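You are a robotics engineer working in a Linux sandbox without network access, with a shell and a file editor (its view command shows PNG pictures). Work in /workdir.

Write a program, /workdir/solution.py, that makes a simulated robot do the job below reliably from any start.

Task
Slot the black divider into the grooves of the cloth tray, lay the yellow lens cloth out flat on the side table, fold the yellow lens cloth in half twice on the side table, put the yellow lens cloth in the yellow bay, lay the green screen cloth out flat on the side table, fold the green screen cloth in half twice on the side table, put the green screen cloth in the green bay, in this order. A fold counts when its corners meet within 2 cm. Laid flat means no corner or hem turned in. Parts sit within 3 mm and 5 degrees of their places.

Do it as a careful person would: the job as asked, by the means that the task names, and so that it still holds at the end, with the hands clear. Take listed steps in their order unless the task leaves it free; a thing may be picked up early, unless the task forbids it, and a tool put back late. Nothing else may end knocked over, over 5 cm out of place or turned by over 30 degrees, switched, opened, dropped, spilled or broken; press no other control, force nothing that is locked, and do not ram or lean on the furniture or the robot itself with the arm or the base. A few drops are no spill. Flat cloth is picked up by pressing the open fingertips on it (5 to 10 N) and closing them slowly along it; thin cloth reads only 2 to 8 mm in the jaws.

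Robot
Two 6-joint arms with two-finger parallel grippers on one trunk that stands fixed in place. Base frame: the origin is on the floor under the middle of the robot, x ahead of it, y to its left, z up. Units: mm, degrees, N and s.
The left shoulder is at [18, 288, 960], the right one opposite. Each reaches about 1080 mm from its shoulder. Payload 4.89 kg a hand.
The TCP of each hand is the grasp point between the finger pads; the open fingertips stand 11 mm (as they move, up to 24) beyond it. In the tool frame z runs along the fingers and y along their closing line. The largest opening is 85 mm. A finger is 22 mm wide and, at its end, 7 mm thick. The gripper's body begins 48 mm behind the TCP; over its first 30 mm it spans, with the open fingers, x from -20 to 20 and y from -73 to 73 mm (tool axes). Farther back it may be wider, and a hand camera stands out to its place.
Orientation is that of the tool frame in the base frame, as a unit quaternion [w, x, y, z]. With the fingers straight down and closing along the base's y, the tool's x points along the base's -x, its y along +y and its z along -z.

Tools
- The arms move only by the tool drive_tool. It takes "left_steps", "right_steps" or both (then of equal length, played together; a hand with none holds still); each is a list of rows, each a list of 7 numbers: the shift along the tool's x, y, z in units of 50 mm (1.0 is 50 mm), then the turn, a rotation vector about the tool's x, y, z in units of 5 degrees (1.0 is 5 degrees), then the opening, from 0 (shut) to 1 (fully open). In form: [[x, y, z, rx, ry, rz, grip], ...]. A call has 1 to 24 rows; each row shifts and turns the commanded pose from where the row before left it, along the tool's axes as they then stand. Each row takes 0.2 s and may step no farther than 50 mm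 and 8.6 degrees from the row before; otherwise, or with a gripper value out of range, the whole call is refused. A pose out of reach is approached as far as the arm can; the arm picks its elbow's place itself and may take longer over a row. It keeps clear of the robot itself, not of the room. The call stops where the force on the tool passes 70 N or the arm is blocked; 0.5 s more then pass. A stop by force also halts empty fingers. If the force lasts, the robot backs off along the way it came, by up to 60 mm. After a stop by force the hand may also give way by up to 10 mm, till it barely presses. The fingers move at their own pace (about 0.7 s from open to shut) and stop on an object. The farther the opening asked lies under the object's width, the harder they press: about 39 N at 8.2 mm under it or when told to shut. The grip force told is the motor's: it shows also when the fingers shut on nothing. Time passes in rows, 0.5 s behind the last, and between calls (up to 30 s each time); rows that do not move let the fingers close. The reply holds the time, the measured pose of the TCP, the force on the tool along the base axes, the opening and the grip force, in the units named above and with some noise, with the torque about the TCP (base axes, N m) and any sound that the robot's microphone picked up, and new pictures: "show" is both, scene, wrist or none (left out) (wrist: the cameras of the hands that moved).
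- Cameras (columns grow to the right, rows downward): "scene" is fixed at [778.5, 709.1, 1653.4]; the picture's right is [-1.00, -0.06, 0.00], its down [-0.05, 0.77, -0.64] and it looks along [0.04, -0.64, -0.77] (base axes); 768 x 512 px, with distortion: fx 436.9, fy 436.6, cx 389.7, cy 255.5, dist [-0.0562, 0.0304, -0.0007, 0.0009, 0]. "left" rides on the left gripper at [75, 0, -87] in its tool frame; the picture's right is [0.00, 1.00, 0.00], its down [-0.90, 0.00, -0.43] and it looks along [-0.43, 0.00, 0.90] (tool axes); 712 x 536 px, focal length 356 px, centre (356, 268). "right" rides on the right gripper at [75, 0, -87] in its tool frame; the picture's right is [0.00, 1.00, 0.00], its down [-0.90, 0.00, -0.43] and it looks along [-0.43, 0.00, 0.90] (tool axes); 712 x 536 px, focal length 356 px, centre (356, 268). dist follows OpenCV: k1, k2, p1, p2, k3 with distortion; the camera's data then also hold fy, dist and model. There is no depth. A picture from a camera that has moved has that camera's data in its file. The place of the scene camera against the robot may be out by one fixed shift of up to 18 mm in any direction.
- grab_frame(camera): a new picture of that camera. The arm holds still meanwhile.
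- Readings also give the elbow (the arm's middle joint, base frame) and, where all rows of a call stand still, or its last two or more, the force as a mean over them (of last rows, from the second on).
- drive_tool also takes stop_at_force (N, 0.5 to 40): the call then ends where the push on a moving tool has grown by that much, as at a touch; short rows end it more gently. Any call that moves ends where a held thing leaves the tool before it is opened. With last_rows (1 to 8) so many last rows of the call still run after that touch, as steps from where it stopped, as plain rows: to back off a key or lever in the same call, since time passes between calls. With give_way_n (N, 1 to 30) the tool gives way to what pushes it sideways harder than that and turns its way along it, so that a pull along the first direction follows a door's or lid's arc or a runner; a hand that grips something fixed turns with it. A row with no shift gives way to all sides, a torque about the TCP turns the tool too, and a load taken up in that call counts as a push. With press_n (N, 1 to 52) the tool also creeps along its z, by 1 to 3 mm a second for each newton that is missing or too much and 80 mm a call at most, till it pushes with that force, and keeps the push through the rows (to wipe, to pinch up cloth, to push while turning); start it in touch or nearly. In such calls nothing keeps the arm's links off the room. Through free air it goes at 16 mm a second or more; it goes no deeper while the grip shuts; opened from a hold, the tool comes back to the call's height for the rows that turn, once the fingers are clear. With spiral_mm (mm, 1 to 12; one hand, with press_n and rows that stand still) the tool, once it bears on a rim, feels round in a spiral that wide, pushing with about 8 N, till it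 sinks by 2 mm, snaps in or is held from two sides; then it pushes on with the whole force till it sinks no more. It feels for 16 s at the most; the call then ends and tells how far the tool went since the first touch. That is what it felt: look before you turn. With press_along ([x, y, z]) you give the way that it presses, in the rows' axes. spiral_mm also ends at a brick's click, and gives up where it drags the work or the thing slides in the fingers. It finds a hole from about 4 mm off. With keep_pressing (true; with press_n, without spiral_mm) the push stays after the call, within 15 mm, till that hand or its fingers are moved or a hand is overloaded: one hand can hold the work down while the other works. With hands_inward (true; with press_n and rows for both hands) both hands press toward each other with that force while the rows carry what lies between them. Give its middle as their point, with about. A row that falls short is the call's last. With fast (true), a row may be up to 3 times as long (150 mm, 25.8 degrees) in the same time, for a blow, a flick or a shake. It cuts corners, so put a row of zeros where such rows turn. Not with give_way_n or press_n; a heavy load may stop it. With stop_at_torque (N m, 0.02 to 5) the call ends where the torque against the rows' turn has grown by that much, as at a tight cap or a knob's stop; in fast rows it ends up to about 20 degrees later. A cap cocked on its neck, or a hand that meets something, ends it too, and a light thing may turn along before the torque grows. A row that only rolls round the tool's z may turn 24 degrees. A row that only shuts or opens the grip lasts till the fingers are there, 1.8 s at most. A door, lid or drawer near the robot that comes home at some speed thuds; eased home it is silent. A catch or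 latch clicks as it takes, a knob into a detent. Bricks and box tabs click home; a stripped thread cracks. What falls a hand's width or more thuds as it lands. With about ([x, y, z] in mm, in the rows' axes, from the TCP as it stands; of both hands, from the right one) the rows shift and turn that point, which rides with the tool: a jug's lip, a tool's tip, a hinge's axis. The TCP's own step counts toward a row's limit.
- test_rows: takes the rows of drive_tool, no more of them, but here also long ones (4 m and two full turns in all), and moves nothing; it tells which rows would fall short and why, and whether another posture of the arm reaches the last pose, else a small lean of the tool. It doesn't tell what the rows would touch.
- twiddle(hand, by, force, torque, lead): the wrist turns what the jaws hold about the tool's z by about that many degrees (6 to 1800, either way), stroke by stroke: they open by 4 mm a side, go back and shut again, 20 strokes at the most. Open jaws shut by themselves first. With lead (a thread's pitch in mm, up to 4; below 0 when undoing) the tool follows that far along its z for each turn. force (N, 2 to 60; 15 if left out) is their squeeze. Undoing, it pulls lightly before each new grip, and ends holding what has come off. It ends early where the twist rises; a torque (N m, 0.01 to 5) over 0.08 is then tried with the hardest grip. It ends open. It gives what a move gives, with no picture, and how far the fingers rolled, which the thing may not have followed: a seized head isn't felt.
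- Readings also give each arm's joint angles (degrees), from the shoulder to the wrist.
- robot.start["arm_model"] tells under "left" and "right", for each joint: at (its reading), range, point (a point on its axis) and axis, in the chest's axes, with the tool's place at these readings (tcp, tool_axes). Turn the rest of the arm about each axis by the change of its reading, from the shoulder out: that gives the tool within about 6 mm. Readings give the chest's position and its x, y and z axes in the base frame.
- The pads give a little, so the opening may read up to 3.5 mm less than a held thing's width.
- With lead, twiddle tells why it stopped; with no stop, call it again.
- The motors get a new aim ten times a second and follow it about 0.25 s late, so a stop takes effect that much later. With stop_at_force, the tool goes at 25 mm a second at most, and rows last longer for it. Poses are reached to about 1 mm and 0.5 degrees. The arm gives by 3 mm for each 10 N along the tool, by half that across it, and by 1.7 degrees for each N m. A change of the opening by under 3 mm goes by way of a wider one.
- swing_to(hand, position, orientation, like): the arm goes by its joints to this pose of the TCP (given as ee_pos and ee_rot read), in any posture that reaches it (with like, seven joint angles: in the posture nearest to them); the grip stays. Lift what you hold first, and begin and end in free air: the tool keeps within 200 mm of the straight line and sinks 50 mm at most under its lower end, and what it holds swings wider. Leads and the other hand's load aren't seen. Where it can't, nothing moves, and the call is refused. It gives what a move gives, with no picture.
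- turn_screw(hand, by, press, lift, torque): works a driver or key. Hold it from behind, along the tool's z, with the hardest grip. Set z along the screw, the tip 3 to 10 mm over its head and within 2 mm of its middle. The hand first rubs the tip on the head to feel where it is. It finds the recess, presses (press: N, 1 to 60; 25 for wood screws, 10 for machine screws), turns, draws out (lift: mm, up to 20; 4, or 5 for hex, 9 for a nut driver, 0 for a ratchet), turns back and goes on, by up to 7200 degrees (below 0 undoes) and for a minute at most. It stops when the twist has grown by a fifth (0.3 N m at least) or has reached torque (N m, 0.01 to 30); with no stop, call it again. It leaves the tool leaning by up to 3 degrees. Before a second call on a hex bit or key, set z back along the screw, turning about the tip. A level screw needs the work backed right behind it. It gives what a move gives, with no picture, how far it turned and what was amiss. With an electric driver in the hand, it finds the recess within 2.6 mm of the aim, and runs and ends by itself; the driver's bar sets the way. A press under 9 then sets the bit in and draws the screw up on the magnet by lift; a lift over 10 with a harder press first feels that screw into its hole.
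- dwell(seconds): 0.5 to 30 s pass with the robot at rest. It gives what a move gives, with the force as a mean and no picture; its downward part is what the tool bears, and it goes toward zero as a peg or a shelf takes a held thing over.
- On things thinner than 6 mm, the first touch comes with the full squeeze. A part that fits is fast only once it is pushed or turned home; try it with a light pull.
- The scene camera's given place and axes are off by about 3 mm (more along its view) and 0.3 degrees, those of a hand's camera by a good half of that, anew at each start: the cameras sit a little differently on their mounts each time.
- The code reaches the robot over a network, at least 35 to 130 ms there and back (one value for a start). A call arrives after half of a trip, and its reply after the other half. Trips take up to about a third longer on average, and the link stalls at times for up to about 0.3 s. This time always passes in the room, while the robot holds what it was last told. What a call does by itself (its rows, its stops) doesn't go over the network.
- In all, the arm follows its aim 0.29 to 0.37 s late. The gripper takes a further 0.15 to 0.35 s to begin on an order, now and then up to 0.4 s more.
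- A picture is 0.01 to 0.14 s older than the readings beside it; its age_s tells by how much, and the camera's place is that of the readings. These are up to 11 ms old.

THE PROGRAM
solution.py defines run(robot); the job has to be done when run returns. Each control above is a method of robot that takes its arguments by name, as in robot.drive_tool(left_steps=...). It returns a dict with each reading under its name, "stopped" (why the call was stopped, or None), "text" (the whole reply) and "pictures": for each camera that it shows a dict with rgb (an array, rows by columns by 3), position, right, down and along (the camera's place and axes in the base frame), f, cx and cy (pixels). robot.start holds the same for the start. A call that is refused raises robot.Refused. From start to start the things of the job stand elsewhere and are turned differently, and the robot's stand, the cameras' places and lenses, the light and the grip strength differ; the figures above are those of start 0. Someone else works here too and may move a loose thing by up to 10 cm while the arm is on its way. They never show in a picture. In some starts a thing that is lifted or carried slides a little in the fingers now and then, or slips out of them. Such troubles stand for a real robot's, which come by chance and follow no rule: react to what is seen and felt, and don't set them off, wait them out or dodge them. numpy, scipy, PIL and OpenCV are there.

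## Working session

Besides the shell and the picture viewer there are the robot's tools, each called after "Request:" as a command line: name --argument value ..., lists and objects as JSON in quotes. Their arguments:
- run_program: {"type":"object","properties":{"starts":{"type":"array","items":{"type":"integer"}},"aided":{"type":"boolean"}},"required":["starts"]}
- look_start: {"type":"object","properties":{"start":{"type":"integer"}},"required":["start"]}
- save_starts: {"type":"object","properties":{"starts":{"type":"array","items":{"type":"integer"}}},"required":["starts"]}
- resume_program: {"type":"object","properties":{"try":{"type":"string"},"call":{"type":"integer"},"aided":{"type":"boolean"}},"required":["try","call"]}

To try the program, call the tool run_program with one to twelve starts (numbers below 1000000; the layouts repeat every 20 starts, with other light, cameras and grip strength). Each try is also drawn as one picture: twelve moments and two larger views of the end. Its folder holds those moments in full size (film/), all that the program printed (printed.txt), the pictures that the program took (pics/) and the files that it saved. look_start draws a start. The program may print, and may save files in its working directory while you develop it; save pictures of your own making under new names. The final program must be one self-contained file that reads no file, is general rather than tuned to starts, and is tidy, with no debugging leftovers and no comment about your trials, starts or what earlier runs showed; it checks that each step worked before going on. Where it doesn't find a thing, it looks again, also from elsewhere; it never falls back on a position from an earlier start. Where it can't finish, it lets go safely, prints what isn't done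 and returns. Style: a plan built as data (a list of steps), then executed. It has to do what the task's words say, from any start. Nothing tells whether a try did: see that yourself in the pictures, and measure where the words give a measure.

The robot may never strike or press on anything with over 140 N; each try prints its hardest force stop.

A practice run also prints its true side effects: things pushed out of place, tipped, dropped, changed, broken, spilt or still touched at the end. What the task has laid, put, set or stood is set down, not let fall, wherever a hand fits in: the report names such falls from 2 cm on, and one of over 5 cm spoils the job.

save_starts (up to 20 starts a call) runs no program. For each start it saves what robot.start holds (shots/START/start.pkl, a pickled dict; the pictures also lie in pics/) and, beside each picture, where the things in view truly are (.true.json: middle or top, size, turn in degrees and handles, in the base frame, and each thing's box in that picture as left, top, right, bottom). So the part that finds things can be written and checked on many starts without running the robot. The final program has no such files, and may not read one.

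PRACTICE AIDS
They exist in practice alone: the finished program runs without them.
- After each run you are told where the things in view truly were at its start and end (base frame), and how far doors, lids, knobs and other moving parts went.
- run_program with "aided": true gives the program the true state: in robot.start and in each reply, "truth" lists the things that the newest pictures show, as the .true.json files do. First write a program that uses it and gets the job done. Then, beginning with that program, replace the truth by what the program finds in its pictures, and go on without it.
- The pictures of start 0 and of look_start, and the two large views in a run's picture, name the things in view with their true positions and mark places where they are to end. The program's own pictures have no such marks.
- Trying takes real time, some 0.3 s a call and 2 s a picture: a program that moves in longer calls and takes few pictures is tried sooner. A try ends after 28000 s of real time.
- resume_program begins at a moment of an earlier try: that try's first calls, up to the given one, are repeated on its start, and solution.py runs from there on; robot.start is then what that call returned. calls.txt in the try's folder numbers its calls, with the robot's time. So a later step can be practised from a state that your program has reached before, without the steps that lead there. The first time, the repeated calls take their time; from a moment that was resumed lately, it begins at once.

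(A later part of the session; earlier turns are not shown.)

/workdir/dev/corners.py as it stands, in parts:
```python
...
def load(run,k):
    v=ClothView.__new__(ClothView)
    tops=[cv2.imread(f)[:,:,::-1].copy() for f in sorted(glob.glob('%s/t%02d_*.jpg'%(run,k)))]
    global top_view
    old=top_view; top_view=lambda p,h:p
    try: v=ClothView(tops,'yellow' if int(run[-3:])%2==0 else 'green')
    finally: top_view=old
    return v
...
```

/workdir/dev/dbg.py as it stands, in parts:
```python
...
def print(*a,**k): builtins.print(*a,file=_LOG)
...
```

```bash
cd /workdir; cat dev/cloth.py
```

```text
CLOTH = 242.0
EDGE = 610.0
SPOT_Y = -45.0
OPENING, BITE, TILT = 46.0, 9.0, 3.0
STILL = 1.0
INSET = 0.5
OVERHANG, SCOOP = 28.0, 52.0


def fit_line(points):
    middle = points.mean(0)
    way = np.linalg.svd(points - middle, full_matrices=False)[2][0]
    return middle, way * np.sign(way @ (points[-1] - points[0]))


def crossing(first, second):
    (p, u), (q, v) = first, second
    return p + u * np.linalg.lstsq(np.stack([u, -v], 1), q - p, rcond=None)[0][0]


def cell(points):
    index = np.round(np.asarray(points) - ORIGIN).astype(int)
    return np.clip(index[..., 0], 0, SHAPE[0] - 1), np.clip(index[..., 1], 0, SHAPE[1] - 1)


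def patch(middle, way, length, width):
    """Points that cover a rectangle."""
    a, b = np.meshgrid(np.arange(-length / 2, length / 2 + 1, 2), np.arange(-width / 2, width / 2 + 1, 2))
    return middle + a.reshape(-1, 1) * way + b.reshape(-1, 1) * across(way)


class Corner:
    """A point of a cloth's outline, with how much it looks like one of the four sewn corners."""

    def __init__(self, view, index):
        border = view.border
        self.sides = [np.roll(border, -index, 0), np.roll(border[::-1], index + 1, 0)]
        lines = [fit_line(side[6:32]) for side in self.sides]
        self.hems = [way for _, way in lines]
        self.angle = np.degrees(np.arccos(np.clip(self.hems[0] @ self.hems[1], -1, 1)))
        self.out = -unit(self.hems[0] + self.hems[1])
        near = np.vstack([side[:12] for side in self.sides])
        self.at = near[np.argmax(near @ self.out)]
        apex = crossing(*lines)
        self.blunt = min(np.linalg.norm(near - apex, axis=1).min(), 30.0)
        if self.blunt < 5:
            self.at = (apex + self.at) / 2
        self.straight = [self.straight_run(side) for side in self.sides]
        inside = patch(self.at - 26 * self.out, self.out, 40, 60)
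        creases = view.creases[cell(inside)][view.core[cell(inside)]]
        self.creased = float(np.percentile(creases, 95)) if len(creases) > 20 else 10.0
        self.flaw = (max(abs(self.angle - 90) - 6, 0) / 8 + max(self.blunt - 3, 0) / 2
                     + max(50 - min(self.straight), 0) / 20 + max(self.creased - 1.2, 0))

    @staticmethod
    def straight_run(side):
        for length in range(20, min(len(side) // 2, 270), 5):
            run = side[4:length]
            if np.abs((run - run[0]) @ across(unit(run[-1] - run[0]))).max() > 1.5 + 0.018 * length:
                break
        return length - 5


class ClothView:
    """One cloth as it lies on the table, seen from above."""

    def __init__(self, pictures, colour):
        self.tops = [top_view(picture, TABLE + 1) for picture in pictures]
        self.mask = np.min([colour_mask(top, colour) for top in self.tops], 0)
        self.mask[GRID[..., 1] < -372] = 0
        self.border = outline(self.mask)
        if self.border is None:
            raise Setback(f"the {colour} cloth is not in view")
        self.side = np.sqrt(cv2.contourArea(self.border.astype(np.float32)))
        self.middle = self.border.mean(0)
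        self.core = cv2.erode(self.mask, np.ones((9, 9), np.uint8)) > 0
        shade = [np.log(cv2.GaussianBlur(top.astype(np.float32).sum(2), (0, 0), 1.3) + 20) for top in self.tops]
        self.creases = 100 * np.mean([np.hypot(*np.gradient(s)) for s in shade], 0)
        self.corners = [Corner(self, index) for index in self.sharp_points()]

    def sharp_points(self):
        a, b = np.roll(self.border, 18, 0) - self.border, np.roll(self.border, -18, 0) - self.border
        angles = np.degrees(np.arctan2(b[:, 0] * a[:, 1] - b[:, 1] * a[:, 0], (a * b).sum(1))) % 360
        found = []
        for index in np.argsort(angles):
            if angles[index] < 145 and all(abs(wrap(index - other, len(angles))) > 22 for other in found):
                found.append(index)
        return found

    def quad(self):
        """Where the four sides cross: near right, far right, far left, near left."""
        box = cv2.boxPoints(cv2.minAreaRect(self.border.astype(np.float32))).astype(float)
        if cv2.contourArea(box.astype(np.float32), True) < 0:
            box = box[::-1]
        for reach in (25, 8):
            lines = []
            for a, b in zip(box, np.roll(box, -1, 0)):
                way = unit(b - a)
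                share = (self.border - a) @ way / np.linalg.norm(b - a)
                near = self.border[(abs(share - 0.5) < 0.4) & (abs((self.border - a) @ across(way)) < reach)]
                if len(near) > 20:
                    line = cv2.fitLine(near.astype(np.float32), cv2.DIST_HUBER, 0, 0.01, 0.01).ravel()
                    a, way = line[2:], line[:2]
                lines.append((a, way))
            box = np.array([crossing(lines[k - 1], lines[k]) for k in range(4)])
        return np.roll(box, -np.argmin(box.sum(1)), 0)

    def misfit(self):
        """The sides' lengths, how far each corner is missing, and how far the outline strays from the sides."""
        quad = self.quad()
        sides = np.linalg.norm(np.roll(quad, -1, 0) - quad, axis=1)
        missing = np.array([np.linalg.norm(self.border - corner, axis=1).min() for corner in quad])
        stray = max(abs(cv2.pointPolygonTest(quad.astype(np.float32), tuple(p), True)) for p in self.border[::3])
        return sides, missing, stray

    def is_flat(self):
        sides, missing, stray = self.misfit()
        return self.side > CLOTH - 7 and sides.min() > CLOTH - 13 and missing.max() < 7.5 and stray < 7.5


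def bisector(quad, k):
    return unit(unit(quad[k] - quad[k - 1]) + unit(quad[k] - quad[(k + 1) % 4]))


def jaw_yaw(line, near):
    """The yaw nearest to near at which the jaws close along the line."""
    return near + wrap(heading(line) - 90 - near, 180)


class ClothWork:
    def __init__(self, arms, colour):
        self.arms, self.colour = arms, colour
        self.dice = np.random.default_rng(0)
        self.dice = np.random.default_rng(abs(START))  #D
        self.near = np.array([755.0, SPOT_Y])

    def at(self, hand, place, height, yaw, **options):
        return self.arms.pose(hand, [*place, TABLE + height], yaw, **options)

    def aside(self, hand):
        return self.at(hand, (620, SPOT_Y + SIDE[hand] * 340), 260, 0)

    def look(self, tag=""):
        x, y = min(self.near[0], 750), self.near[1]
        poses = {h: self.at(h, (x, y + SIDE[h] * 110), 310, 0) for h in HANDS}
        reply = self.arms.move(poses, gaps=dict.fromkeys(HANDS, FULL_GAP), rest=1, show="wrist")
        self.near = np.array([755.0, SPOT_Y])
        view = ClothView(list(reply["pictures"].values()), self.colour)
        dview(self.arms, view, "look" + tag)  #D
        return view

    def peek(self, hand, place, tag=""):
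        reply = self.arms.move({hand: self.at(hand, place, 230, 0)}, gaps={hand: FULL_GAP}, rest=1, show="wrist")
        view = ClothView([reply["pictures"][hand]], self.colour)
        dview(self.arms, view, tag)  #D
        return view

    def pinch_poses(self, hand, edge, out, yaw):
        middle = edge + out * (BITE - OPENING / 2)
        return [self.at(hand, middle, height, yaw, level_jaws=True, lean=-TILT * out) for height in (70, 4)]

    def pinch(self, grips, tag=""):
        """One finger pins the cloth; the other starts just off its edge and slides up to the first."""
        arms = self.arms
        poses = {h: self.pinch_poses(h, *grip) for h, grip in grips.items()}
        arms.move(*({h: poses[h][k] for h in grips} for k in (0, 1)), gaps=dict.fromkeys(grips, OPENING))
        arms.fingers(dict.fromkeys(grips, [OPENING] * 3), press_n=7)
        count, rows = 11, {}
        for hand, (_, out, _) in grips.items():
            shift = arms.measured(hand)[1].T @ np.append(-out, 0) * OPENING / 2 / count / 50 * STILL
            gaps = np.linspace(OPENING, 0, count + 1)[1:] / FULL_GAP
            rows[hand] = [[*map(float, shift), 0, 0, 0, float(gap)] for gap in gaps] + [[0.0] * 7]
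        arms.drive(rows, press_n=7)
        g0 = {h: arms.gap(h) for h in grips}  #D
        if tag in ("fold1", "fold2", "stow"): dshots(arms, "p" + tag, grips)  #D
        try:  #D
            arms.move({h: arms.shifted(h, 20 * UP) for h in grips}, step=8, holding=grips)
        finally:  #D
            say("PINCH", tag, [(h[0], g0[h], arms.gap(h)) for h in grips])  #D

    def let_go(self, outs, sweep=50.0, press=None):
        """Open, brush the freed flap outward, and rise."""
        arms = self.arms
        arms.fingers(dict.fromkeys(outs, 22.0))
        if press:
            arms.fingers(dict.fromkeys(outs, [22.0] * 2), press_n=press)
            arms.move({h: arms.shifted(h, [*(sweep * out), 0]) for h, out in outs.items()}, step=8, press_n=press)
            sweep = 0.0
        arms.move(*({h: arms.shifted(h, [*(sweep * out), rise]) for h, out in outs.items()} for rise in (0, 70)), step=18)

    def smooth(self, view, k):
        """Hold the cloth down with one hand and stroke a corner outward with the other."""
        arms, quad = self.arms, view.quad()
        out, hand = bisector(quad, k), "left" if k >= 2 else "right"
        places = {hand: quad[k] - 62 * out, OTHER[hand]: quad[k] - 225 * out}
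        yaws = {hand: jaw_yaw(out, -SIDE[hand] * (45 if k in (1, 2) else 135)), OTHER[hand]: SIDE[hand] * 90}
        arms.move(*({h: self.at(h, places[h], height, yaws[h]) for h in HANDS} for height in (60, 4)), gaps=dict.fromkeys(HANDS, 0.0))
        arms.fingers({OTHER[hand]: [0.0] * 3}, press_n=12, keep_pressing=True)
        arms.fingers({hand: [0.0] * 2}, press_n=3)
        arms.move({hand: arms.shifted(hand, [*(72 * out), 0])}, step=7, press_n=3)
        arms.move({h: arms.shifted(h, 60 * UP) for h in HANDS}, step=25)

    def clear_of_things(self, corner):
        x, y = corner.at + 15 * corner.out
        return y < 88 and y > -350 and x > EDGE - 8 and not (x > 872 - 0.37 * min(y + 73, 0) and -245 < y < -15)

    def pick_up(self, view):
        """Take the heap by the point that looks most like a free corner."""
        def cost(corner):
            return min(corner.flaw, 9) + self.dice.uniform(0, 2)
        for corner in sorted(filter(self.clear_of_things, view.corners), key=cost):
            for hand in HANDS if corner.at[1] > SPOT_Y else HANDS[::-1]:
                grip = corner.at, corner.out, jaw_yaw(corner.out, 0)
                if None not in self.pinch_poses(hand, *grip):
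                    self.arms.move({OTHER[hand]: self.aside(OTHER[hand])})
                    self.pinch({hand: grip}, "heap")
                    return hand
        raise Setback("no edge of the cloth is free")

    def trail(self, hand):
        """Hang the cloth from one hand, then draw it out along the table."""
        arms, side, x = self.arms, SIDE[hand], EDGE + 140
        start = SPOT_Y - side * 150
        tip = arms.tip(hand)
        arms.move({hand: self.at(hand, (min(tip[0], 800), tip[1]), 220, arms.yaw(hand)), OTHER[hand]: self.aside(OTHER[hand])},
                  {hand: self.at(hand, (x, start), 335, 0)}, step=38, holding=[hand], rest=2)
        arms.move({hand: self.at(hand, (x, start + side * 290), 60, 0)},
                  {hand: self.at(hand, (x, start + side * 345), 35, 0, lean=(0, -side * 15))}, step=28, holding=[hand])
        return self.peek(OTHER[hand], (x, start + side * 50), "trail")

    def spread(self, by_hem, width=None, low=4):
        """Hang the cloth between both hands and draw it over the table's front edge onto the table."""
        arms, middle, depth = self.arms, SPOT_Y, OPENING - BITE
        line = arms.tip("left") - arms.tip("right")
        yaws = {h: arms.yaw(h) + wrap(90 - heading(line)) for h in HANDS}
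        if by_hem:
            yaws = {h: 90 * np.sign(wrap(yaw)) for h, yaw in yaws.items()}

        def stage(x, height, apart, turn=0):
            return {h: self.at(h, (x, middle + SIDE[h] * apart / 2), height, yaws[h] + SIDE[h] * turn * by_hem) for h in HANDS}

        high = CLOTH + 5
        if width is None:
            arms.move(stage(EDGE + 80, high, np.clip(np.linalg.norm(line) - 20, 160, 250)), step=35, holding=HANDS)
            arms.move(stage(EDGE + 80, high, 1.35 * CLOTH), step=2.5, stop_at_force=1.5, holding=HANDS)
            width = np.linalg.norm(arms.tip("left") - arms.tip("right")) - 10
            say("  taut at %.0f" % (width + 10))  #D
            middle = min(SPOT_Y, SPOT_Y + 115 - width / 2)
        else:
            arms.move(stage(EDGE + 80, high, width), step=35, holding=HANDS)
        end = EDGE + 26 + CLOTH - 0.7 * depth if by_hem else EDGE + 220
        arms.move(stage(EDGE - 18, high, width), stage(EDGE - 18, 120, width), stage(end - 70, 35, width, 20),
                  stage(end, low, width, 45), step=26, holding=HANDS)

    def hem_yaws(self, places):
        """The yaws at which the jaws close across the line between two places, cameras outward."""
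        turn = heading(places["left"] - places["right"]) - 90
        return {h: wrap(turn) - SIDE[h] * 90 for h in HANDS}

    def neighbour(self, view, holder, worst):
        """The cleanest corner that lies one hem's length from the holding hand."""
        held = self.arms.tip(holder)[:2]
        found = [c for c in view.corners if self.clear_of_things(c) and c.flaw < worst
                 and 0.72 < np.linalg.norm(c.at - held) / CLOTH < 1.02 and SIDE[holder] * (held[1] - c.at[1]) > 70]
        return min(found, key=lambda c: c.flaw + (c.at[0] - EDGE) / 150, default=None)

    def lay_by_hem(self, holder, corner):
        hand = OTHER[holder]
        wanted = self.hem_yaws({hand: corner.at, holder: self.arms.tip(holder)[:2]})[hand]
        self.pinch({hand: (corner.at, corner.out, jaw_yaw(corner.out, np.clip(wanted, -90, 90)))}, "adj")
        self.spread(by_hem=True)
        self.let_go({h: toward(SIDE[h] * 45) for h in HANDS}, 30)

    def open_up(self, view):
        """From a heap to a sheet: get two neighbouring corners into the hands, and lay the cloth down from them."""
        arms = self.arms
        holder = self.pick_up(view)
        hand = OTHER[holder]
        view = self.trail(holder)
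        held = arms.tip(holder)[:2]
        tip = max(view.corners, key=lambda c: SIDE[holder] * (held[1] - c.at[1]))
        length = np.linalg.norm(tip.at - held)
        say("  trail length %.0f flaw %.1f" % (length, tip.flaw))  #D
        by_corner = length > 1.1 * CLOTH
        corner = self.neighbour(view, holder, 2.5) if by_corner else None
        if corner is None:
            if length < 0.75 * CLOTH or not self.clear_of_things(tip):
                raise Setback("the cloth hangs bunched")
            edge, out = tip.at, tip.out
            if by_corner and tip.flaw < 3:
                k = int(np.argmax([hem[0] for hem in tip.hems]))
                edge, out = tip.sides[k][45], across(tip.hems[k])
                out = out * np.sign(out @ tip.out)
            self.pinch({hand: (edge, out, jaw_yaw(out, 0))}, "tip" if edge is tip.at else "off")
            self.spread(by_hem=False)
            if not by_corner:
                holder, hand = hand, holder
            self.let_go({hand: np.zeros(2)})
            corner = self.neighbour(self.peek(hand, (EDGE + 120, SPOT_Y + SIDE[hand] * 70), "apex"), holder, 4.0)
        if corner is None:
            raise Setback("no corner hangs out")
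        self.lay_by_hem(holder, corner)

    def hem_ends(self, view):
        """Grips on two corners with one straight hem between them, if the view shows any."""
        pairs, shortest = [], 160 if view.side > 180 else CLOTH - 20
        for a, b in itertools.combinations(filter(self.clear_of_things, view.corners), 2):
            line = b.at - a.at
            length, way = np.linalg.norm(line), unit(line)
            aligned = min(max(hem @ way for hem in a.hems), max(-hem @ way for hem in b.hems))
            if shortest < length < CLOTH + 14 and aligned > 0.9 and max(a.flaw, b.flaw) < (4 if view.side < 222 else 9):
                pairs.append((a.flaw + b.flaw + abs(length - CLOTH) / 8 + 3 * abs(way[0]) + (a.at[0] + b.at[0]) / 70, a, b))
        for _, a, b in sorted(pairs, key=lambda pair: pair[0]):
            ends = dict(zip(HANDS, sorted((a, b), key=lambda c: -c.at[1])))
            yaws = self.hem_yaws({h: c.at for h, c in ends.items()})
            grips = {h: (c.at, c.out, jaw_yaw(c.out, yaws[h])) for h, c in ends.items()}
            if abs(yaws["left"] + 90) < 65 and all(None not in self.pinch_poses(h, *grips[h]) for h in HANDS):
                return grips
        return None

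    def relay(self, grips, angle=45, press=None, low=4):
        self.pinch(grips, "relay")
        self.spread(True, np.linalg.norm(self.arms.tip("left") - self.arms.tip("right")) + 2, low)
        self.let_go({h: toward(SIDE[h] * angle) for h in HANDS}, press=press)

    def recover(self):
        """Set down whatever is still held, in the middle of the free place."""
        arms = self.arms
        held = [h for h in HANDS if arms.grip[h] == 0 and arms.gap(h) >= EMPTY_GAP]
        for hand in HANDS:
            if hand not in held[:1] and arms.tip(hand)[2] < TABLE + 100:
                self.let_go({hand: np.zeros(2)})
        if held:
            hand = held[0]
            arms.fingers({OTHER[hand]: 40.0})
            if arms.tip(hand)[2] > TABLE + 45:
                yaw = arms.yaw(hand)
                arms.move({hand: self.at(hand, (EDGE + 70, arms.tip(hand)[1]), 320, yaw), OTHER[hand]: self.aside(OTHER[hand])},
                          {hand: self.at(hand, (EDGE + 130, SPOT_Y - SIDE[hand] * 130), 320, yaw)},
                          {hand: self.at(hand, (EDGE + 130, SPOT_Y + SIDE[hand] * 110), 20, yaw)}, step=30)
            self.let_go({hand: np.zeros(2)})

    def lay_flat(self):
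        before = 0.0
        for _ in range(30):
            dtime()  #D
            try:
                view = self.look()
                if view.is_flat():
                    return view
                grips = self.hem_ends(view) if view.side > min(before + 5, 222) else None
                before = 0.0
                if grips:
                    self.relay(grips)
                    before = view.side
                else:
                    self.open_up(view)
            except Setback as trouble:
                say("SETBACK", trouble)  #D
                self.recover()
        raise Setback("the cloth would not lie flat")

    def swing(self, ends, yaws, peak, last):
        """Carry the held edge over in a low arch."""
        arms = self.arms
        starts = {h: (arms.tip(h)[:2], arms.yaw(h)) for h in ends}
        stages = []
        for t in np.linspace(0, 1, 9)[1:]:
            height = last + (peak - last) * abs(np.sin(np.pi * t)) ** 0.8
            stages.append({h: self.at(h, p + t * (ends[h] - p), height, y + t * wrap(yaws[h] - y)) for h, (p, y) in starts.items()})
        arms.move(*stages, step=15, holding=ends)

    def fold_toward(self, view):
        quad, depth = view.quad(), OPENING - BITE
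        far, near = {"left": 2, "right": 1}, {"left": 3, "right": 0}
        self.pinch({h: (quad[k], bisector(quad, k), jaw_yaw(bisector(quad, k), -SIDE[h] * 45)) for h, k in far.items()}, "fold1")
        outs = {h: bisector(quad, k) for h, k in near.items()}
        self.swing({h: quad[k] - depth * outs[h] for h, k in near.items()},
                   {h: jaw_yaw(outs[h], -SIDE[h] * 135) for h in HANDS}, 70, 7)
        dshots(self.arms, "f1", HANDS)  #D
        self.let_go(outs)

    def fold_across(self, view):
        quad, depth, hand = view.quad(), OPENING - BITE, "left"
        edge, goal = quad[3] + INSET * (quad[2] - quad[3]), quad[0] + INSET * (quad[1] - quad[0])
        out = unit(edge - goal)
        self.arms.move({"right": self.aside("right")})
        self.pinch({hand: (edge, out, jaw_yaw(out, 0))}, "fold2")
        self.swing({hand: goal + depth * out}, {hand: jaw_yaw(out, 0)}, 70, 10)
        dshots(self.arms, "f2", [hand])  #D
        self.let_go({hand: -out})

    def stow(self, view, bay):
        """Slide the packet a little over the table's edge, clamp all its layers there, and lay it in the bay."""
        arms, quad, hand = self.arms, view.quad(), "right"
        near, far = quad[[0, 3]].mean(0), quad[[1, 2]].mean(0)
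        length = np.linalg.norm(far - near)
        arms.move(*({hand: self.at(hand, far + (24, 0), height, 0), "left": self.aside("left")} for height in (60, 2)), gaps={hand: 56.0})
        arms.fingers({hand: [56.0] * 2}, press_n=3)
        arms.move({hand: arms.shifted(hand, (EDGE - OVERHANG + length + 11 - arms.tip(hand)[0], 0, 0))}, step=8, press_n=3)
        arms.move({hand: arms.shifted(hand, (6, 0, 40))}, step=20)
        view = self.peek(hand, (EDGE + 45, near[1]), "pushed")
        quad = view.quad()
        place, lean = np.array([EDGE + 1, quad[[0, 3], 1].mean()]), (SCOOP, 0)
        back = -np.sin(np.radians(SCOOP)), np.cos(np.radians(SCOOP))
        arms.move(*({hand: self.at(hand, place + (d * back[0], 0), 5 + d * back[1], 90, lean=lean)} for d in (110, 50, 0)), gaps={hand: 72.0})
        dshots(arms, "open", [hand])  #D
        arms.fingers({hand: [50.0, 30.0, 12.0, 0.0]})
        g0 = arms.gap(hand)  #D
        dshots(arms, "clamp", [hand])  #D
        arms.move({hand: self.at(hand, place + (10, 0), 50, 90, lean=lean)},
                  {hand: self.at(hand, place + (40, 0), 150, 90, lean=(30, 0))}, step=20, holding=[hand])
        say("PINCH stow", [("r", g0, arms.gap(hand))])  #D
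        free = length - OVERHANG
        end = bay + (0, free - length / 2)
        def over(back, height):
            return {hand: self.at(hand, end - (0, back), height, 0, lean=(0, -30))}
        arms.move(over(20, 170), step=35, holding=[hand], rest=2)
        dshots(arms, "hang", [hand])  #D
        arms.move(over(50, 112), over(32, 70), over(12, 36), over(0, 11), step=12, holding=[hand])
        dshots(arms, "down", [hand])  #D
        arms.fingers({hand: 20.0})
        arms.move(over(-14, 22), over(-32, 55), over(-40, 110), step=12)
```

View /workdir/start0/pics/000_scene.png

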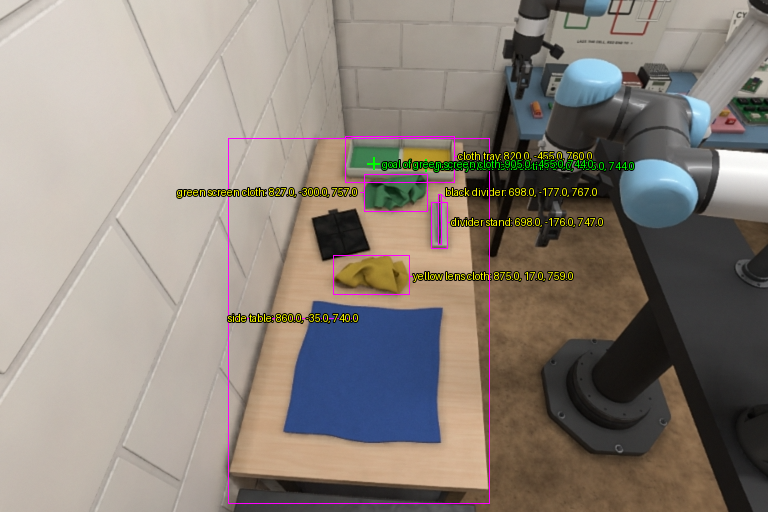

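```bash
cd /workdir; ls runs | tail -30; ls runs/012_start512; cat dev/exp6.py; cat dev/exp5.py; cat dev/sum.py dev/grid.py; cat shots/0/pics/*scene*.true.json | head -c 3000
```

```text
010_start306
010_start307
010_start308
010_start309
010_start310
010_start311
011_start400
011_start401
011_start402
011_start403
011_start404
011_start405
011_start406
011_start407
011_start408
011_start409
011_start410
011_start411
012_start512
012_start513
012_start514
012_start515
012_start516
012_start517
012_start518
012_start519
012_start524
012_start525
012_start528
012_start531
calls.txt
data.pkl
film
film.png
log.txt
pics
printed.txt
solution.py

def find(arms,name):
    for o in arms.now.get('truth') or []:
        if o['name']==name: return o
def run(robot):
    arms=Arms(robot); out={}
    d=find(arms,'black divider'); x,y,_=d['centre']; yaw=d['yaw']
    r=arms.move({h:arms.pose(h,[690,SIDE[h]*190,1130],0) for h in HANDS},gaps=dict.fromkeys(HANDS,85),rest=1,show='wrist')
    out['survey']=r['pictures']; out['truth']=r['truth']
    r=arms.move({'left':arms.pose('left',[620,300,1050],0),'right':arms.pose('right',[x,y,890],yaw+180)},rest=1,show='wrist')
    out['divider']=r['pictures']['right']
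    r=arms.move({'right':arms.pose('right',[820,-455,890],90)},rest=1,show='wrist')
    out['tray']=r['pictures']['right']
    r=arms.move({'right':arms.pose('right',[820,-455,970],90)},rest=1,show='wrist')
    out['tray2']=r['pictures']['right']
    arms.move({'right':arms.pose('right',[x,y,890],yaw+180)},{'right':arms.pose('right',[x,y,768],yaw+180)},gaps={'right':34})
    r=arms.fingers({'right':[0]},show='wrist'); out['held0']=r['pictures']['right']
    arms.move({'right':arms.shifted('right',70*UP)},step=20)
    r=arms.move({'right':arms.pose('right',[820,-455,850],90)},rest=1,show='wrist'); out['held1']=r['pictures']['right']; say('T',find(arms,'black divider'))
    arms.move({'right':arms.pose('right',[820,-455,810],90)},step=20)
    r=arms.move({'right':arms.pose('right',[820,-455,762],90)},step=5,stop_at_force=6)
    arms.fingers({'right':[30]})
    r=arms.move({'right':arms.pose('right',[820,-455,890],90)},gaps={'right':30}); r=arms.fingers({'right':[85]},show='wrist'); out['seated']=r['pictures']['right']; say('T',find(arms,'black divider'))
    for o in r['truth']: say(o)
    st=d
    r=arms.move({'left':arms.pose('left',[x,y,900],yaw),'right':arms.pose('right',[620,-420,1050],0)},rest=1,show='wrist'); out['stand']=r['pictures']['left']
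    pickle.dump(out,open('data.pkl','wb'))

def find(arms,name):
    for o in arms.now.get('truth') or []:
        if o['name']==name: return o
def prelude(arms,colour):
    st=find(arms,'divider stand') or find(arms,'black divider'); x,y,_=st['centre']; yaw=st['yaw']
    P=lambda x,y,z,yaw:{'left':arms.pose('left',[x,y,z],yaw,True)}
    arms.move(P(x,y,860,yaw),P(x,y,743,yaw),gaps={'left':68}); arms.fingers({'left':[30]})
    arms.move(P(648,y,746,-90),P(648,330,746,-90),P(648,330,744,-90),step=30); arms.fingers({'left':[68]})
    arms.move(P(648,330,900,-90))
    if colour=='green':
        R=lambda x,y,z,yaw:{'right':arms.pose('right',[x,y,z],yaw,True)}
        arms.move(R(870,20,850,30),R(870,20,750,30),gaps={'right':85})
        arms.fingers({'right':[0]}); arms.move(R(800,0,980,30),R(734,-455,980,0),R(734,-455,790,0)); arms.fingers({'right':[60]})
        arms.move(R(700,-400,1000,0))
def run(robot):
    global OVERHANG,SCOOP,LIMIT
    LIMIT=1700
    arms=Arms(robot); v=START%100
    colour='yellow' if v%2==0 else 'green'; prelude(arms,colour)
    OVERHANG,SCOOP=[(28,52),(24,60),(32,45)][v//2%3]
    w=ClothWork(arms,colour)
    if colour=='green': w.near=np.array([800,-200.])
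    VAR=[dict(),dict(low=0),dict(press=2),dict(press=3,angle=70)]
    n=0; before=0
    try:
        while True:
            dtime()
            try:
                view=w.look()
                if view.side>232 and not view.is_flat():
                    miss=view.misfit()[1]; bad=[k for k in range(4) if miss[k]>7.5]
                    if 0<len(bad)<3:
                        for k in bad: say('NOTE smooth%d:%.0f'%(k,miss[k])); w.smooth(view,k)
                        view=w.look('smoothed')
                if view.is_flat() and (n>=4 or time.time()-_T0>1150):
                    say('FLAT at',arms.now['clock'])
                    w.fold_toward(view); view=w.look('half')
                    dclose(w,'left',view.middle,'half',150)
                    w.fold_across(view); view=w.look('quarter')
                    dclose(w,'right',view.middle,'quarter')
                    bay=np.array((734,-455.) if colour=='yellow' else (905,-455.))
                    w.stow(view,bay); dclose(w,'right',bay,'bay',150); break
                grips=w.hem_ends(view) if view.side>min(before+5,228) else None
                before=0
                if grips:
                    k=(v+n)%4; n+=view.side>232
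                    say('NOTE R%d%s'%(k,'n' if max(g[0][0] for g in grips.values())<720 else 'f'))
                    w.relay(grips,**VAR[k]); before=view.side
                else: w.open_up(view)
            except Setback as e:
                say('SETBACK',e); w.recover()
    except TimeUp: pass
    say('real',time.time()-_T0)
import sys,re,glob
for d in sorted(glob.glob('runs/%s_*'%sys.argv[1])):
    out=[]
    for l in open(d+'/log.txt'):
        l=l.strip()
        if l.startswith('view'):
            p=l.split()
            if p[2].startswith('look'):
                m=re.search(r'miss \[(.*?)\]',l).group(1).split(', ')
                out.append('|%s %s'%(p[1][1:],p[4])+(' '+p[2][4:8] if p[2]!='look' else '')+('['+' '.join('%.0f'%float(x) for x in m)+']' if int(p[4])>225 or p[2]!='look' else ''))
        elif l.startswith('PINCH'):
            g=re.findall(r', ([\d.-]+)\)',l); t=l.split()[1]
            out.append(t[0].upper() if t in('heap','tip','adj','off') and min(map(float,g))>0.7 else '' if t=='relay' else t+'('+','.join(g)+')')
        elif l.startswith('trail'): p=l.split(); out.append('L%s'%(p[2]))
        elif l.startswith(('SETBACK','FLAT','real','NOTE')): out.append(l[:28].replace('SETBACK ','!').replace('NOTE ',''))
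    print(d.split('start')[-1],' '.join(o for o in out if o))
import sys,cv2,numpy as np,os
# grid.py out cols scale files...
out,cols,sc=sys.argv[1],int(sys.argv[2]),float(sys.argv[3]); ims=[]
for f in sys.argv[4:]:
    im=cv2.imread(f)
    if im is None: continue
    im=cv2.resize(im,None,fx=sc,fy=sc,interpolation=cv2.INTER_AREA if sc<1 else cv2.INTER_CUBIC)
    cv2.putText(im,os.path.basename(f)[:-4],(4,16),0,0.5,(0,0,0),3);cv2.putText(im,os.path.basename(f)[:-4],(4,16),0,0.5,(255,255,255),1); ims.append(im)
H=max(i.shape[0] for i in ims);W=max(i.shape[1] for i in ims)
rows=(len(ims)+cols-1)//cols; G=np.zeros((rows*H,cols*W,3),np.uint8)
for k,im in enumerate(ims): G[k//cols*H:k//cols*H+im.shape[0],k%cols*W:k%cols*W+im.shape[1]]=im
cv2.imwrite(out,G)
{"time_s": 0.0, "things": [{"name": "black divider", "centre": [698.0, -177.0, 767.0], "size": [160.0, 3.0, 46.0], "yaw": -90.0, "tilt": 0, "foot_top_z": [744.0, 790.0], "box": [438, 194, 441, 244]}, {"name": "yellow lens cloth", "centre": [875.0, 17.0, 759.0], "corners": [[803.0, 70.0, 746.0], [797.0, -41.0, 741.0], [900.0, -33.0, 749.0], [968.0, 49.0, 764.0]], "top_z": 796.0, "box": [333, 255, 409, 294]}, {"name": "side table", "top": [860.0, -35.0, 740.0], "size": [440.0, 1000.0], "yaw": 0.0, "box": [228, 138, 489, 503]}, {"name": "yellow bay", "top": [734.0, -455.0, 744.0], "size": [162.0, 163.0], "yaw": -90.0}, {"name": "green screen cloth", "centre": [827.0, -300.0, 757.0], "corners": [[916.0, -234.0, 741.0], [771.0, -255.0, 755.0], [734.0, -349.0, 745.0], [922.0, -322.0, 754.0]], "top_z": 796.0, "box": [364, 174, 427, 211]}, {"name": "green bay", "top": [905.0, -455.0, 744.0], "size": [162.0, 163.0], "yaw": -90.0}, {"name": "divider stand", "centre": [698.0, -176.0, 747.0], "size": [168.0, 40.0, 14.0], "yaw": -90.0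, "tilt": 0, "foot_top_z": [740.0, 754.0], "box": [431, 202, 447, 248]}, {"name": "cloth tray", "centre": [820.0, -455.0, 760.0], "size": [168.0, 340.0, 40.0], "yaw": -90.0, "tilt": 0, "foot_top_z": [740.0, 780.0], "box": [345, 136, 454, 182]}]}
```

```bash
cd /workdir; cat > dev/t1.py <<'EOF'
import pickle,glob,sys,cv2,numpy as np
key=sys.argv[1]; ims=[]
for d in sorted(glob.glob('runs/012_*')):
    o=pickle.load(open(d+'/data.pkl','rb')); im=o[key]['rgb'][:,:,::-1][:,176:536].copy()
    cv2.putText(im,d[-3:],(4,16),0,0.6,(0,0,255),2); ims.append(im)
G=np.vstack([np.hstack(ims[:6]),np.hstack(ims[6:])]); cv2.imwrite('dev/g.png',cv2.resize(G,None,fx=0.8,fy=0.8,interpolation=cv2.INTER_AREA))
EOF
python dev/t1.py divider
```

```text
(no output)
```

View /workdir/dev/g.png

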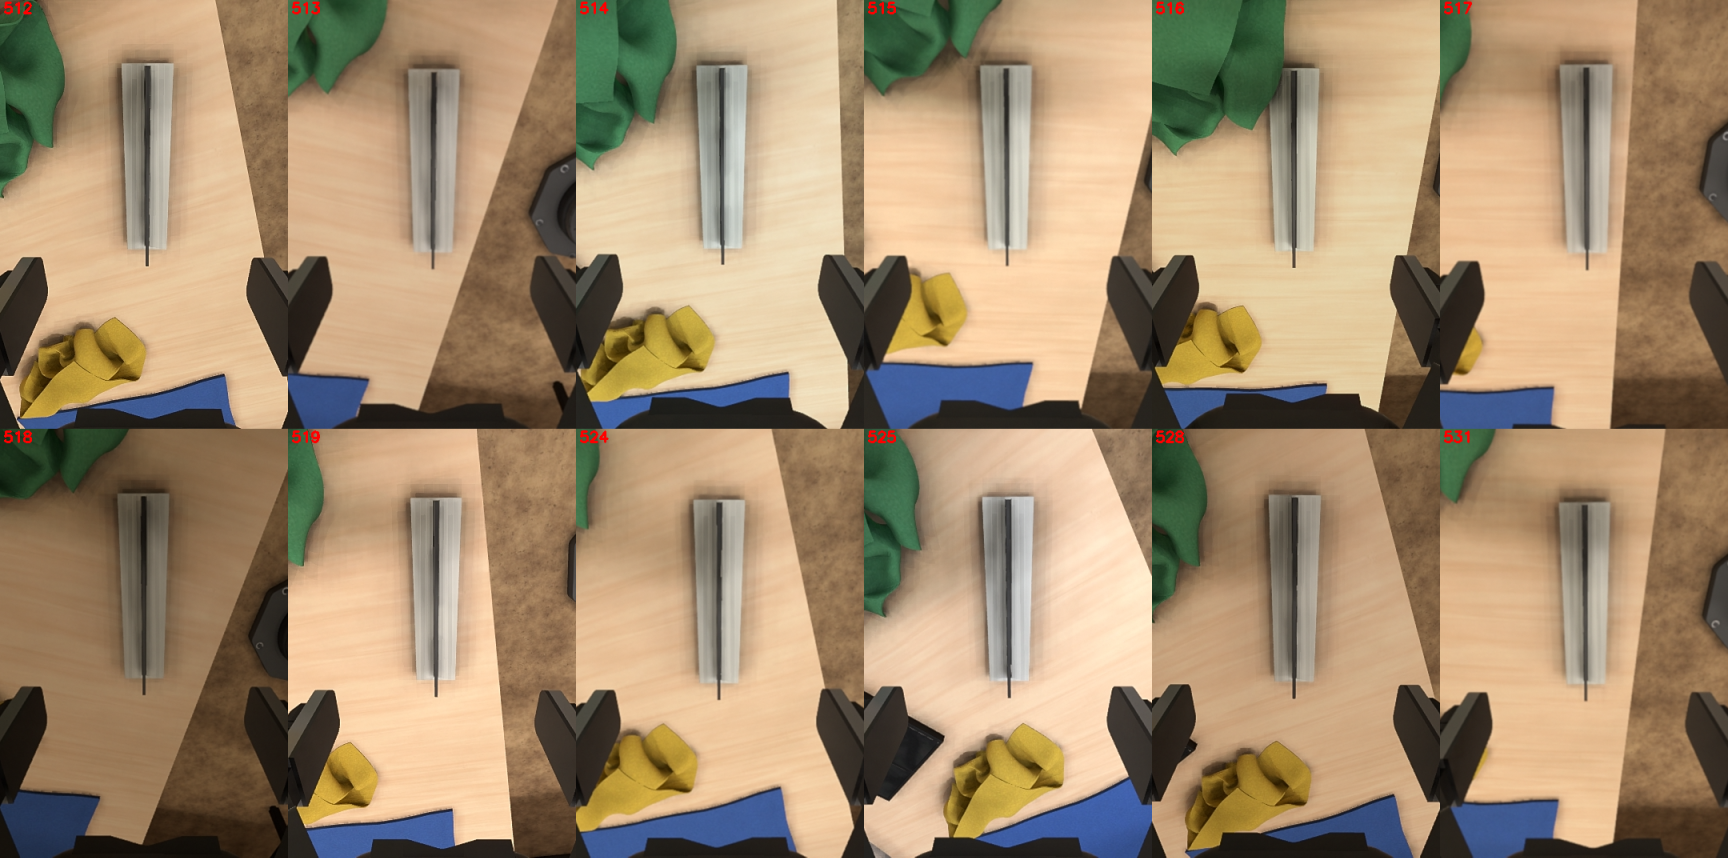

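```bash
cd /workdir; cat > dev/t2.py <<'EOF'
import pickle,glob,sys,cv2,numpy as np
ims=[]
for s in (512,516,518,528):
    o=pickle.load(open('runs/012_start%d/data.pkl'%s,'rb'))
    ims.append(np.hstack([p['rgb'][:,:,::-1] for p in (o['survey']['right'],o['held1'],o['seated'],o['stand'])]))
G=np.vstack(ims); cv2.imwrite('dev/g.png',cv2.resize(G,None,fx=0.62,fy=0.62,interpolation=cv2.INTER_AREA))
EOF
python dev/t2.py
```

```text
(no output)
```

View /workdir/dev/g.png

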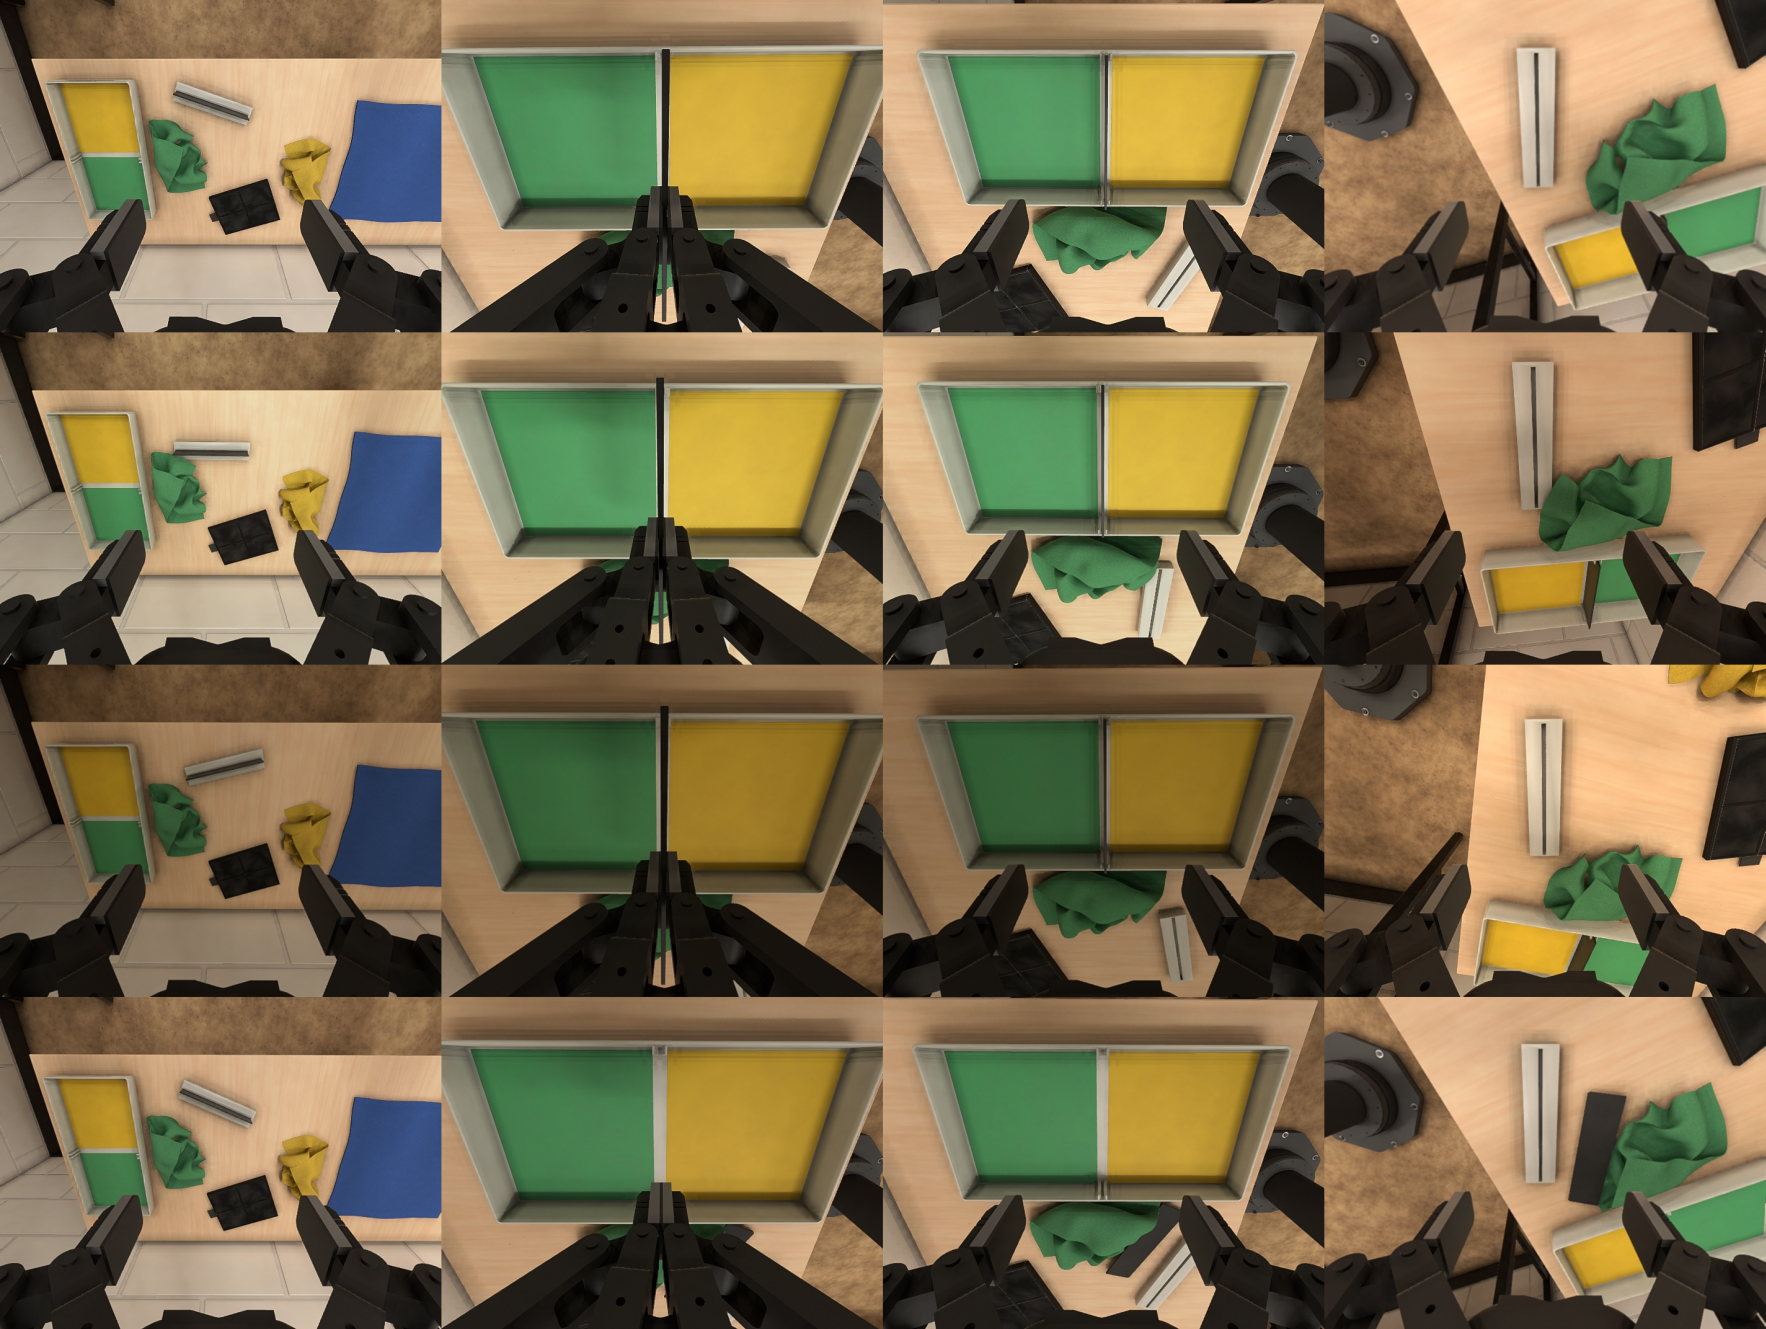

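```bash
cd /workdir; grep -n -A14 "^def colour_mask\|^def outline" dev/old/core.py; cat runs/012_start528/log.txt | cut -c1-260 | sed -n 5,14p; cat runs/012_start528/printed.txt | head -20; python - <<'EOF'
import pickle
s=pickle.load(open('shots/0/start.pkl','rb')); print(s.keys()); print({k:(v if k!='rgb' else v.shape) for k,v in s['pictures']['left'].items()})
EOF
```

```text
173:def colour_mask(rgb, colour):
174-    h, s, v = cv2.split(cv2.cvtColor(cv2.GaussianBlur(rgb, (0, 0), 0.8).astype(np.float32) / 255, cv2.COLOR_RGB2HSV))
175-    low, high, vivid, bright = COLOURS[colour]
176-    return ((h > low) & (h < high) & (s > vivid) & (v > bright)).astype(np.uint8)
177-
178:def outline(mask):
179-    """The largest region's border, counter-clockwise, a point every millimetre."""
180-    contours = cv2.findContours(mask, cv2.RETR_EXTERNAL, cv2.CHAIN_APPROX_NONE)[0]
181-    if not contours:
182-        return None
183-    points = max(contours, key=cv2.contourArea)[:, 0, ::-1] + ORIGIN
184-    if len(points) < 100:
185-        return None
186-    if cv2.contourArea(points.astype(np.float32), True) < 0:
187-        points = points[::-1]
188-    points = (np.roll(points, 1, 0) + 2 * points + np.roll(points, -1, 0)) / 4
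189-    closed = np.vstack([points, points[:1]])
190-    length = np.append(0, np.cumsum(np.linalg.norm(np.diff(closed, axis=0), axis=1)))
191-    return np.stack([np.interp(np.arange(0, length[-1], 1.0), length, closed[:, k]) for k in (0, 1)], 1)
192-
#5 drive 1.6s clk 12.1 R[11] [709, -196, 792] e1 F[-0.7, 0.5, 0.2] g33.9
#6 drive 2.6s clk 13.5 R[1] [709, -196, 792] e1 F[-0.1, -0.1, 0.1] g3.0
#7 drive 1.5s clk 15.2 R[5] [708, -197, 864] e2 F[0.1, 1.0, 0.3] g3.0
#8 drive 4.2s clk 17.3 R[9] [802, -408, 872] e51 F[0.0, -0.9, -0.4] g0.0 STOP row 8 (right hand): the held thing left the tool;
#9 drive 2.1s clk 18.8 R[4] [819, -454, 874] e1 F[0.8, 0.6, -0.4] g0.0
T {'name': 'black divider', 'centre': [756.0, -266.0, 746.0], 'size': [160.0, 3.0, 46.0], 'yaw': -119.0, 'tilt': 80, 'foot_top_z': [740.0, 751.0]}
#10 drive 0.9s clk 20.1 R[3] [820, -455, 834] e1 F[0.2, -0.7, 0.0] g0.0
#11 drive 1.7s clk 22.8 R[10] [820, -454, 786] e1 F[0.3, 0.4, 0.4] g0.0
#12 drive 1.4s clk 24.2 R[1] [820, -454, 786] e1 F[1.2, 0.0, 0.3] g30.0
#13 drive 0.9s clk 25.7 R[4] [820, -454, 914] e1 F[0.3, -0.3, 0.3] g30.0
dict_keys(['stopped', 'text', 'clock', 'left_ee_pos', 'left_ee_rot', 'left_force', 'left_ft_torque', 'left_finger_gap', 'left_gripper_force', 'left_joint angles', 'left_elbow', 'right_ee_pos', 'right_ee_rot', 'right_force', 'right_ft_torque', 'right_finger_gap', 'right_gripper_force', 'right_joint angles', 'right_elbow', 'chest position', 'chest axes', 'pictures', 'arm_model'])
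{'position': array([ 470.6,  126.5, 1163.2]), 'right': array([2.e-04, 1.e+00, 4.e-04]), 'down': array([ 9.024e-01, -3.000e-04,  4.308e-01]), 'along': array([ 4.308e-01,  3.000e-04, -9.024e-01]), 'f': 355.9, 'cx': 356.0, 'cy': 268.0, 'age_s': 0.025, 'rgb': (536, 712, 3)}
```

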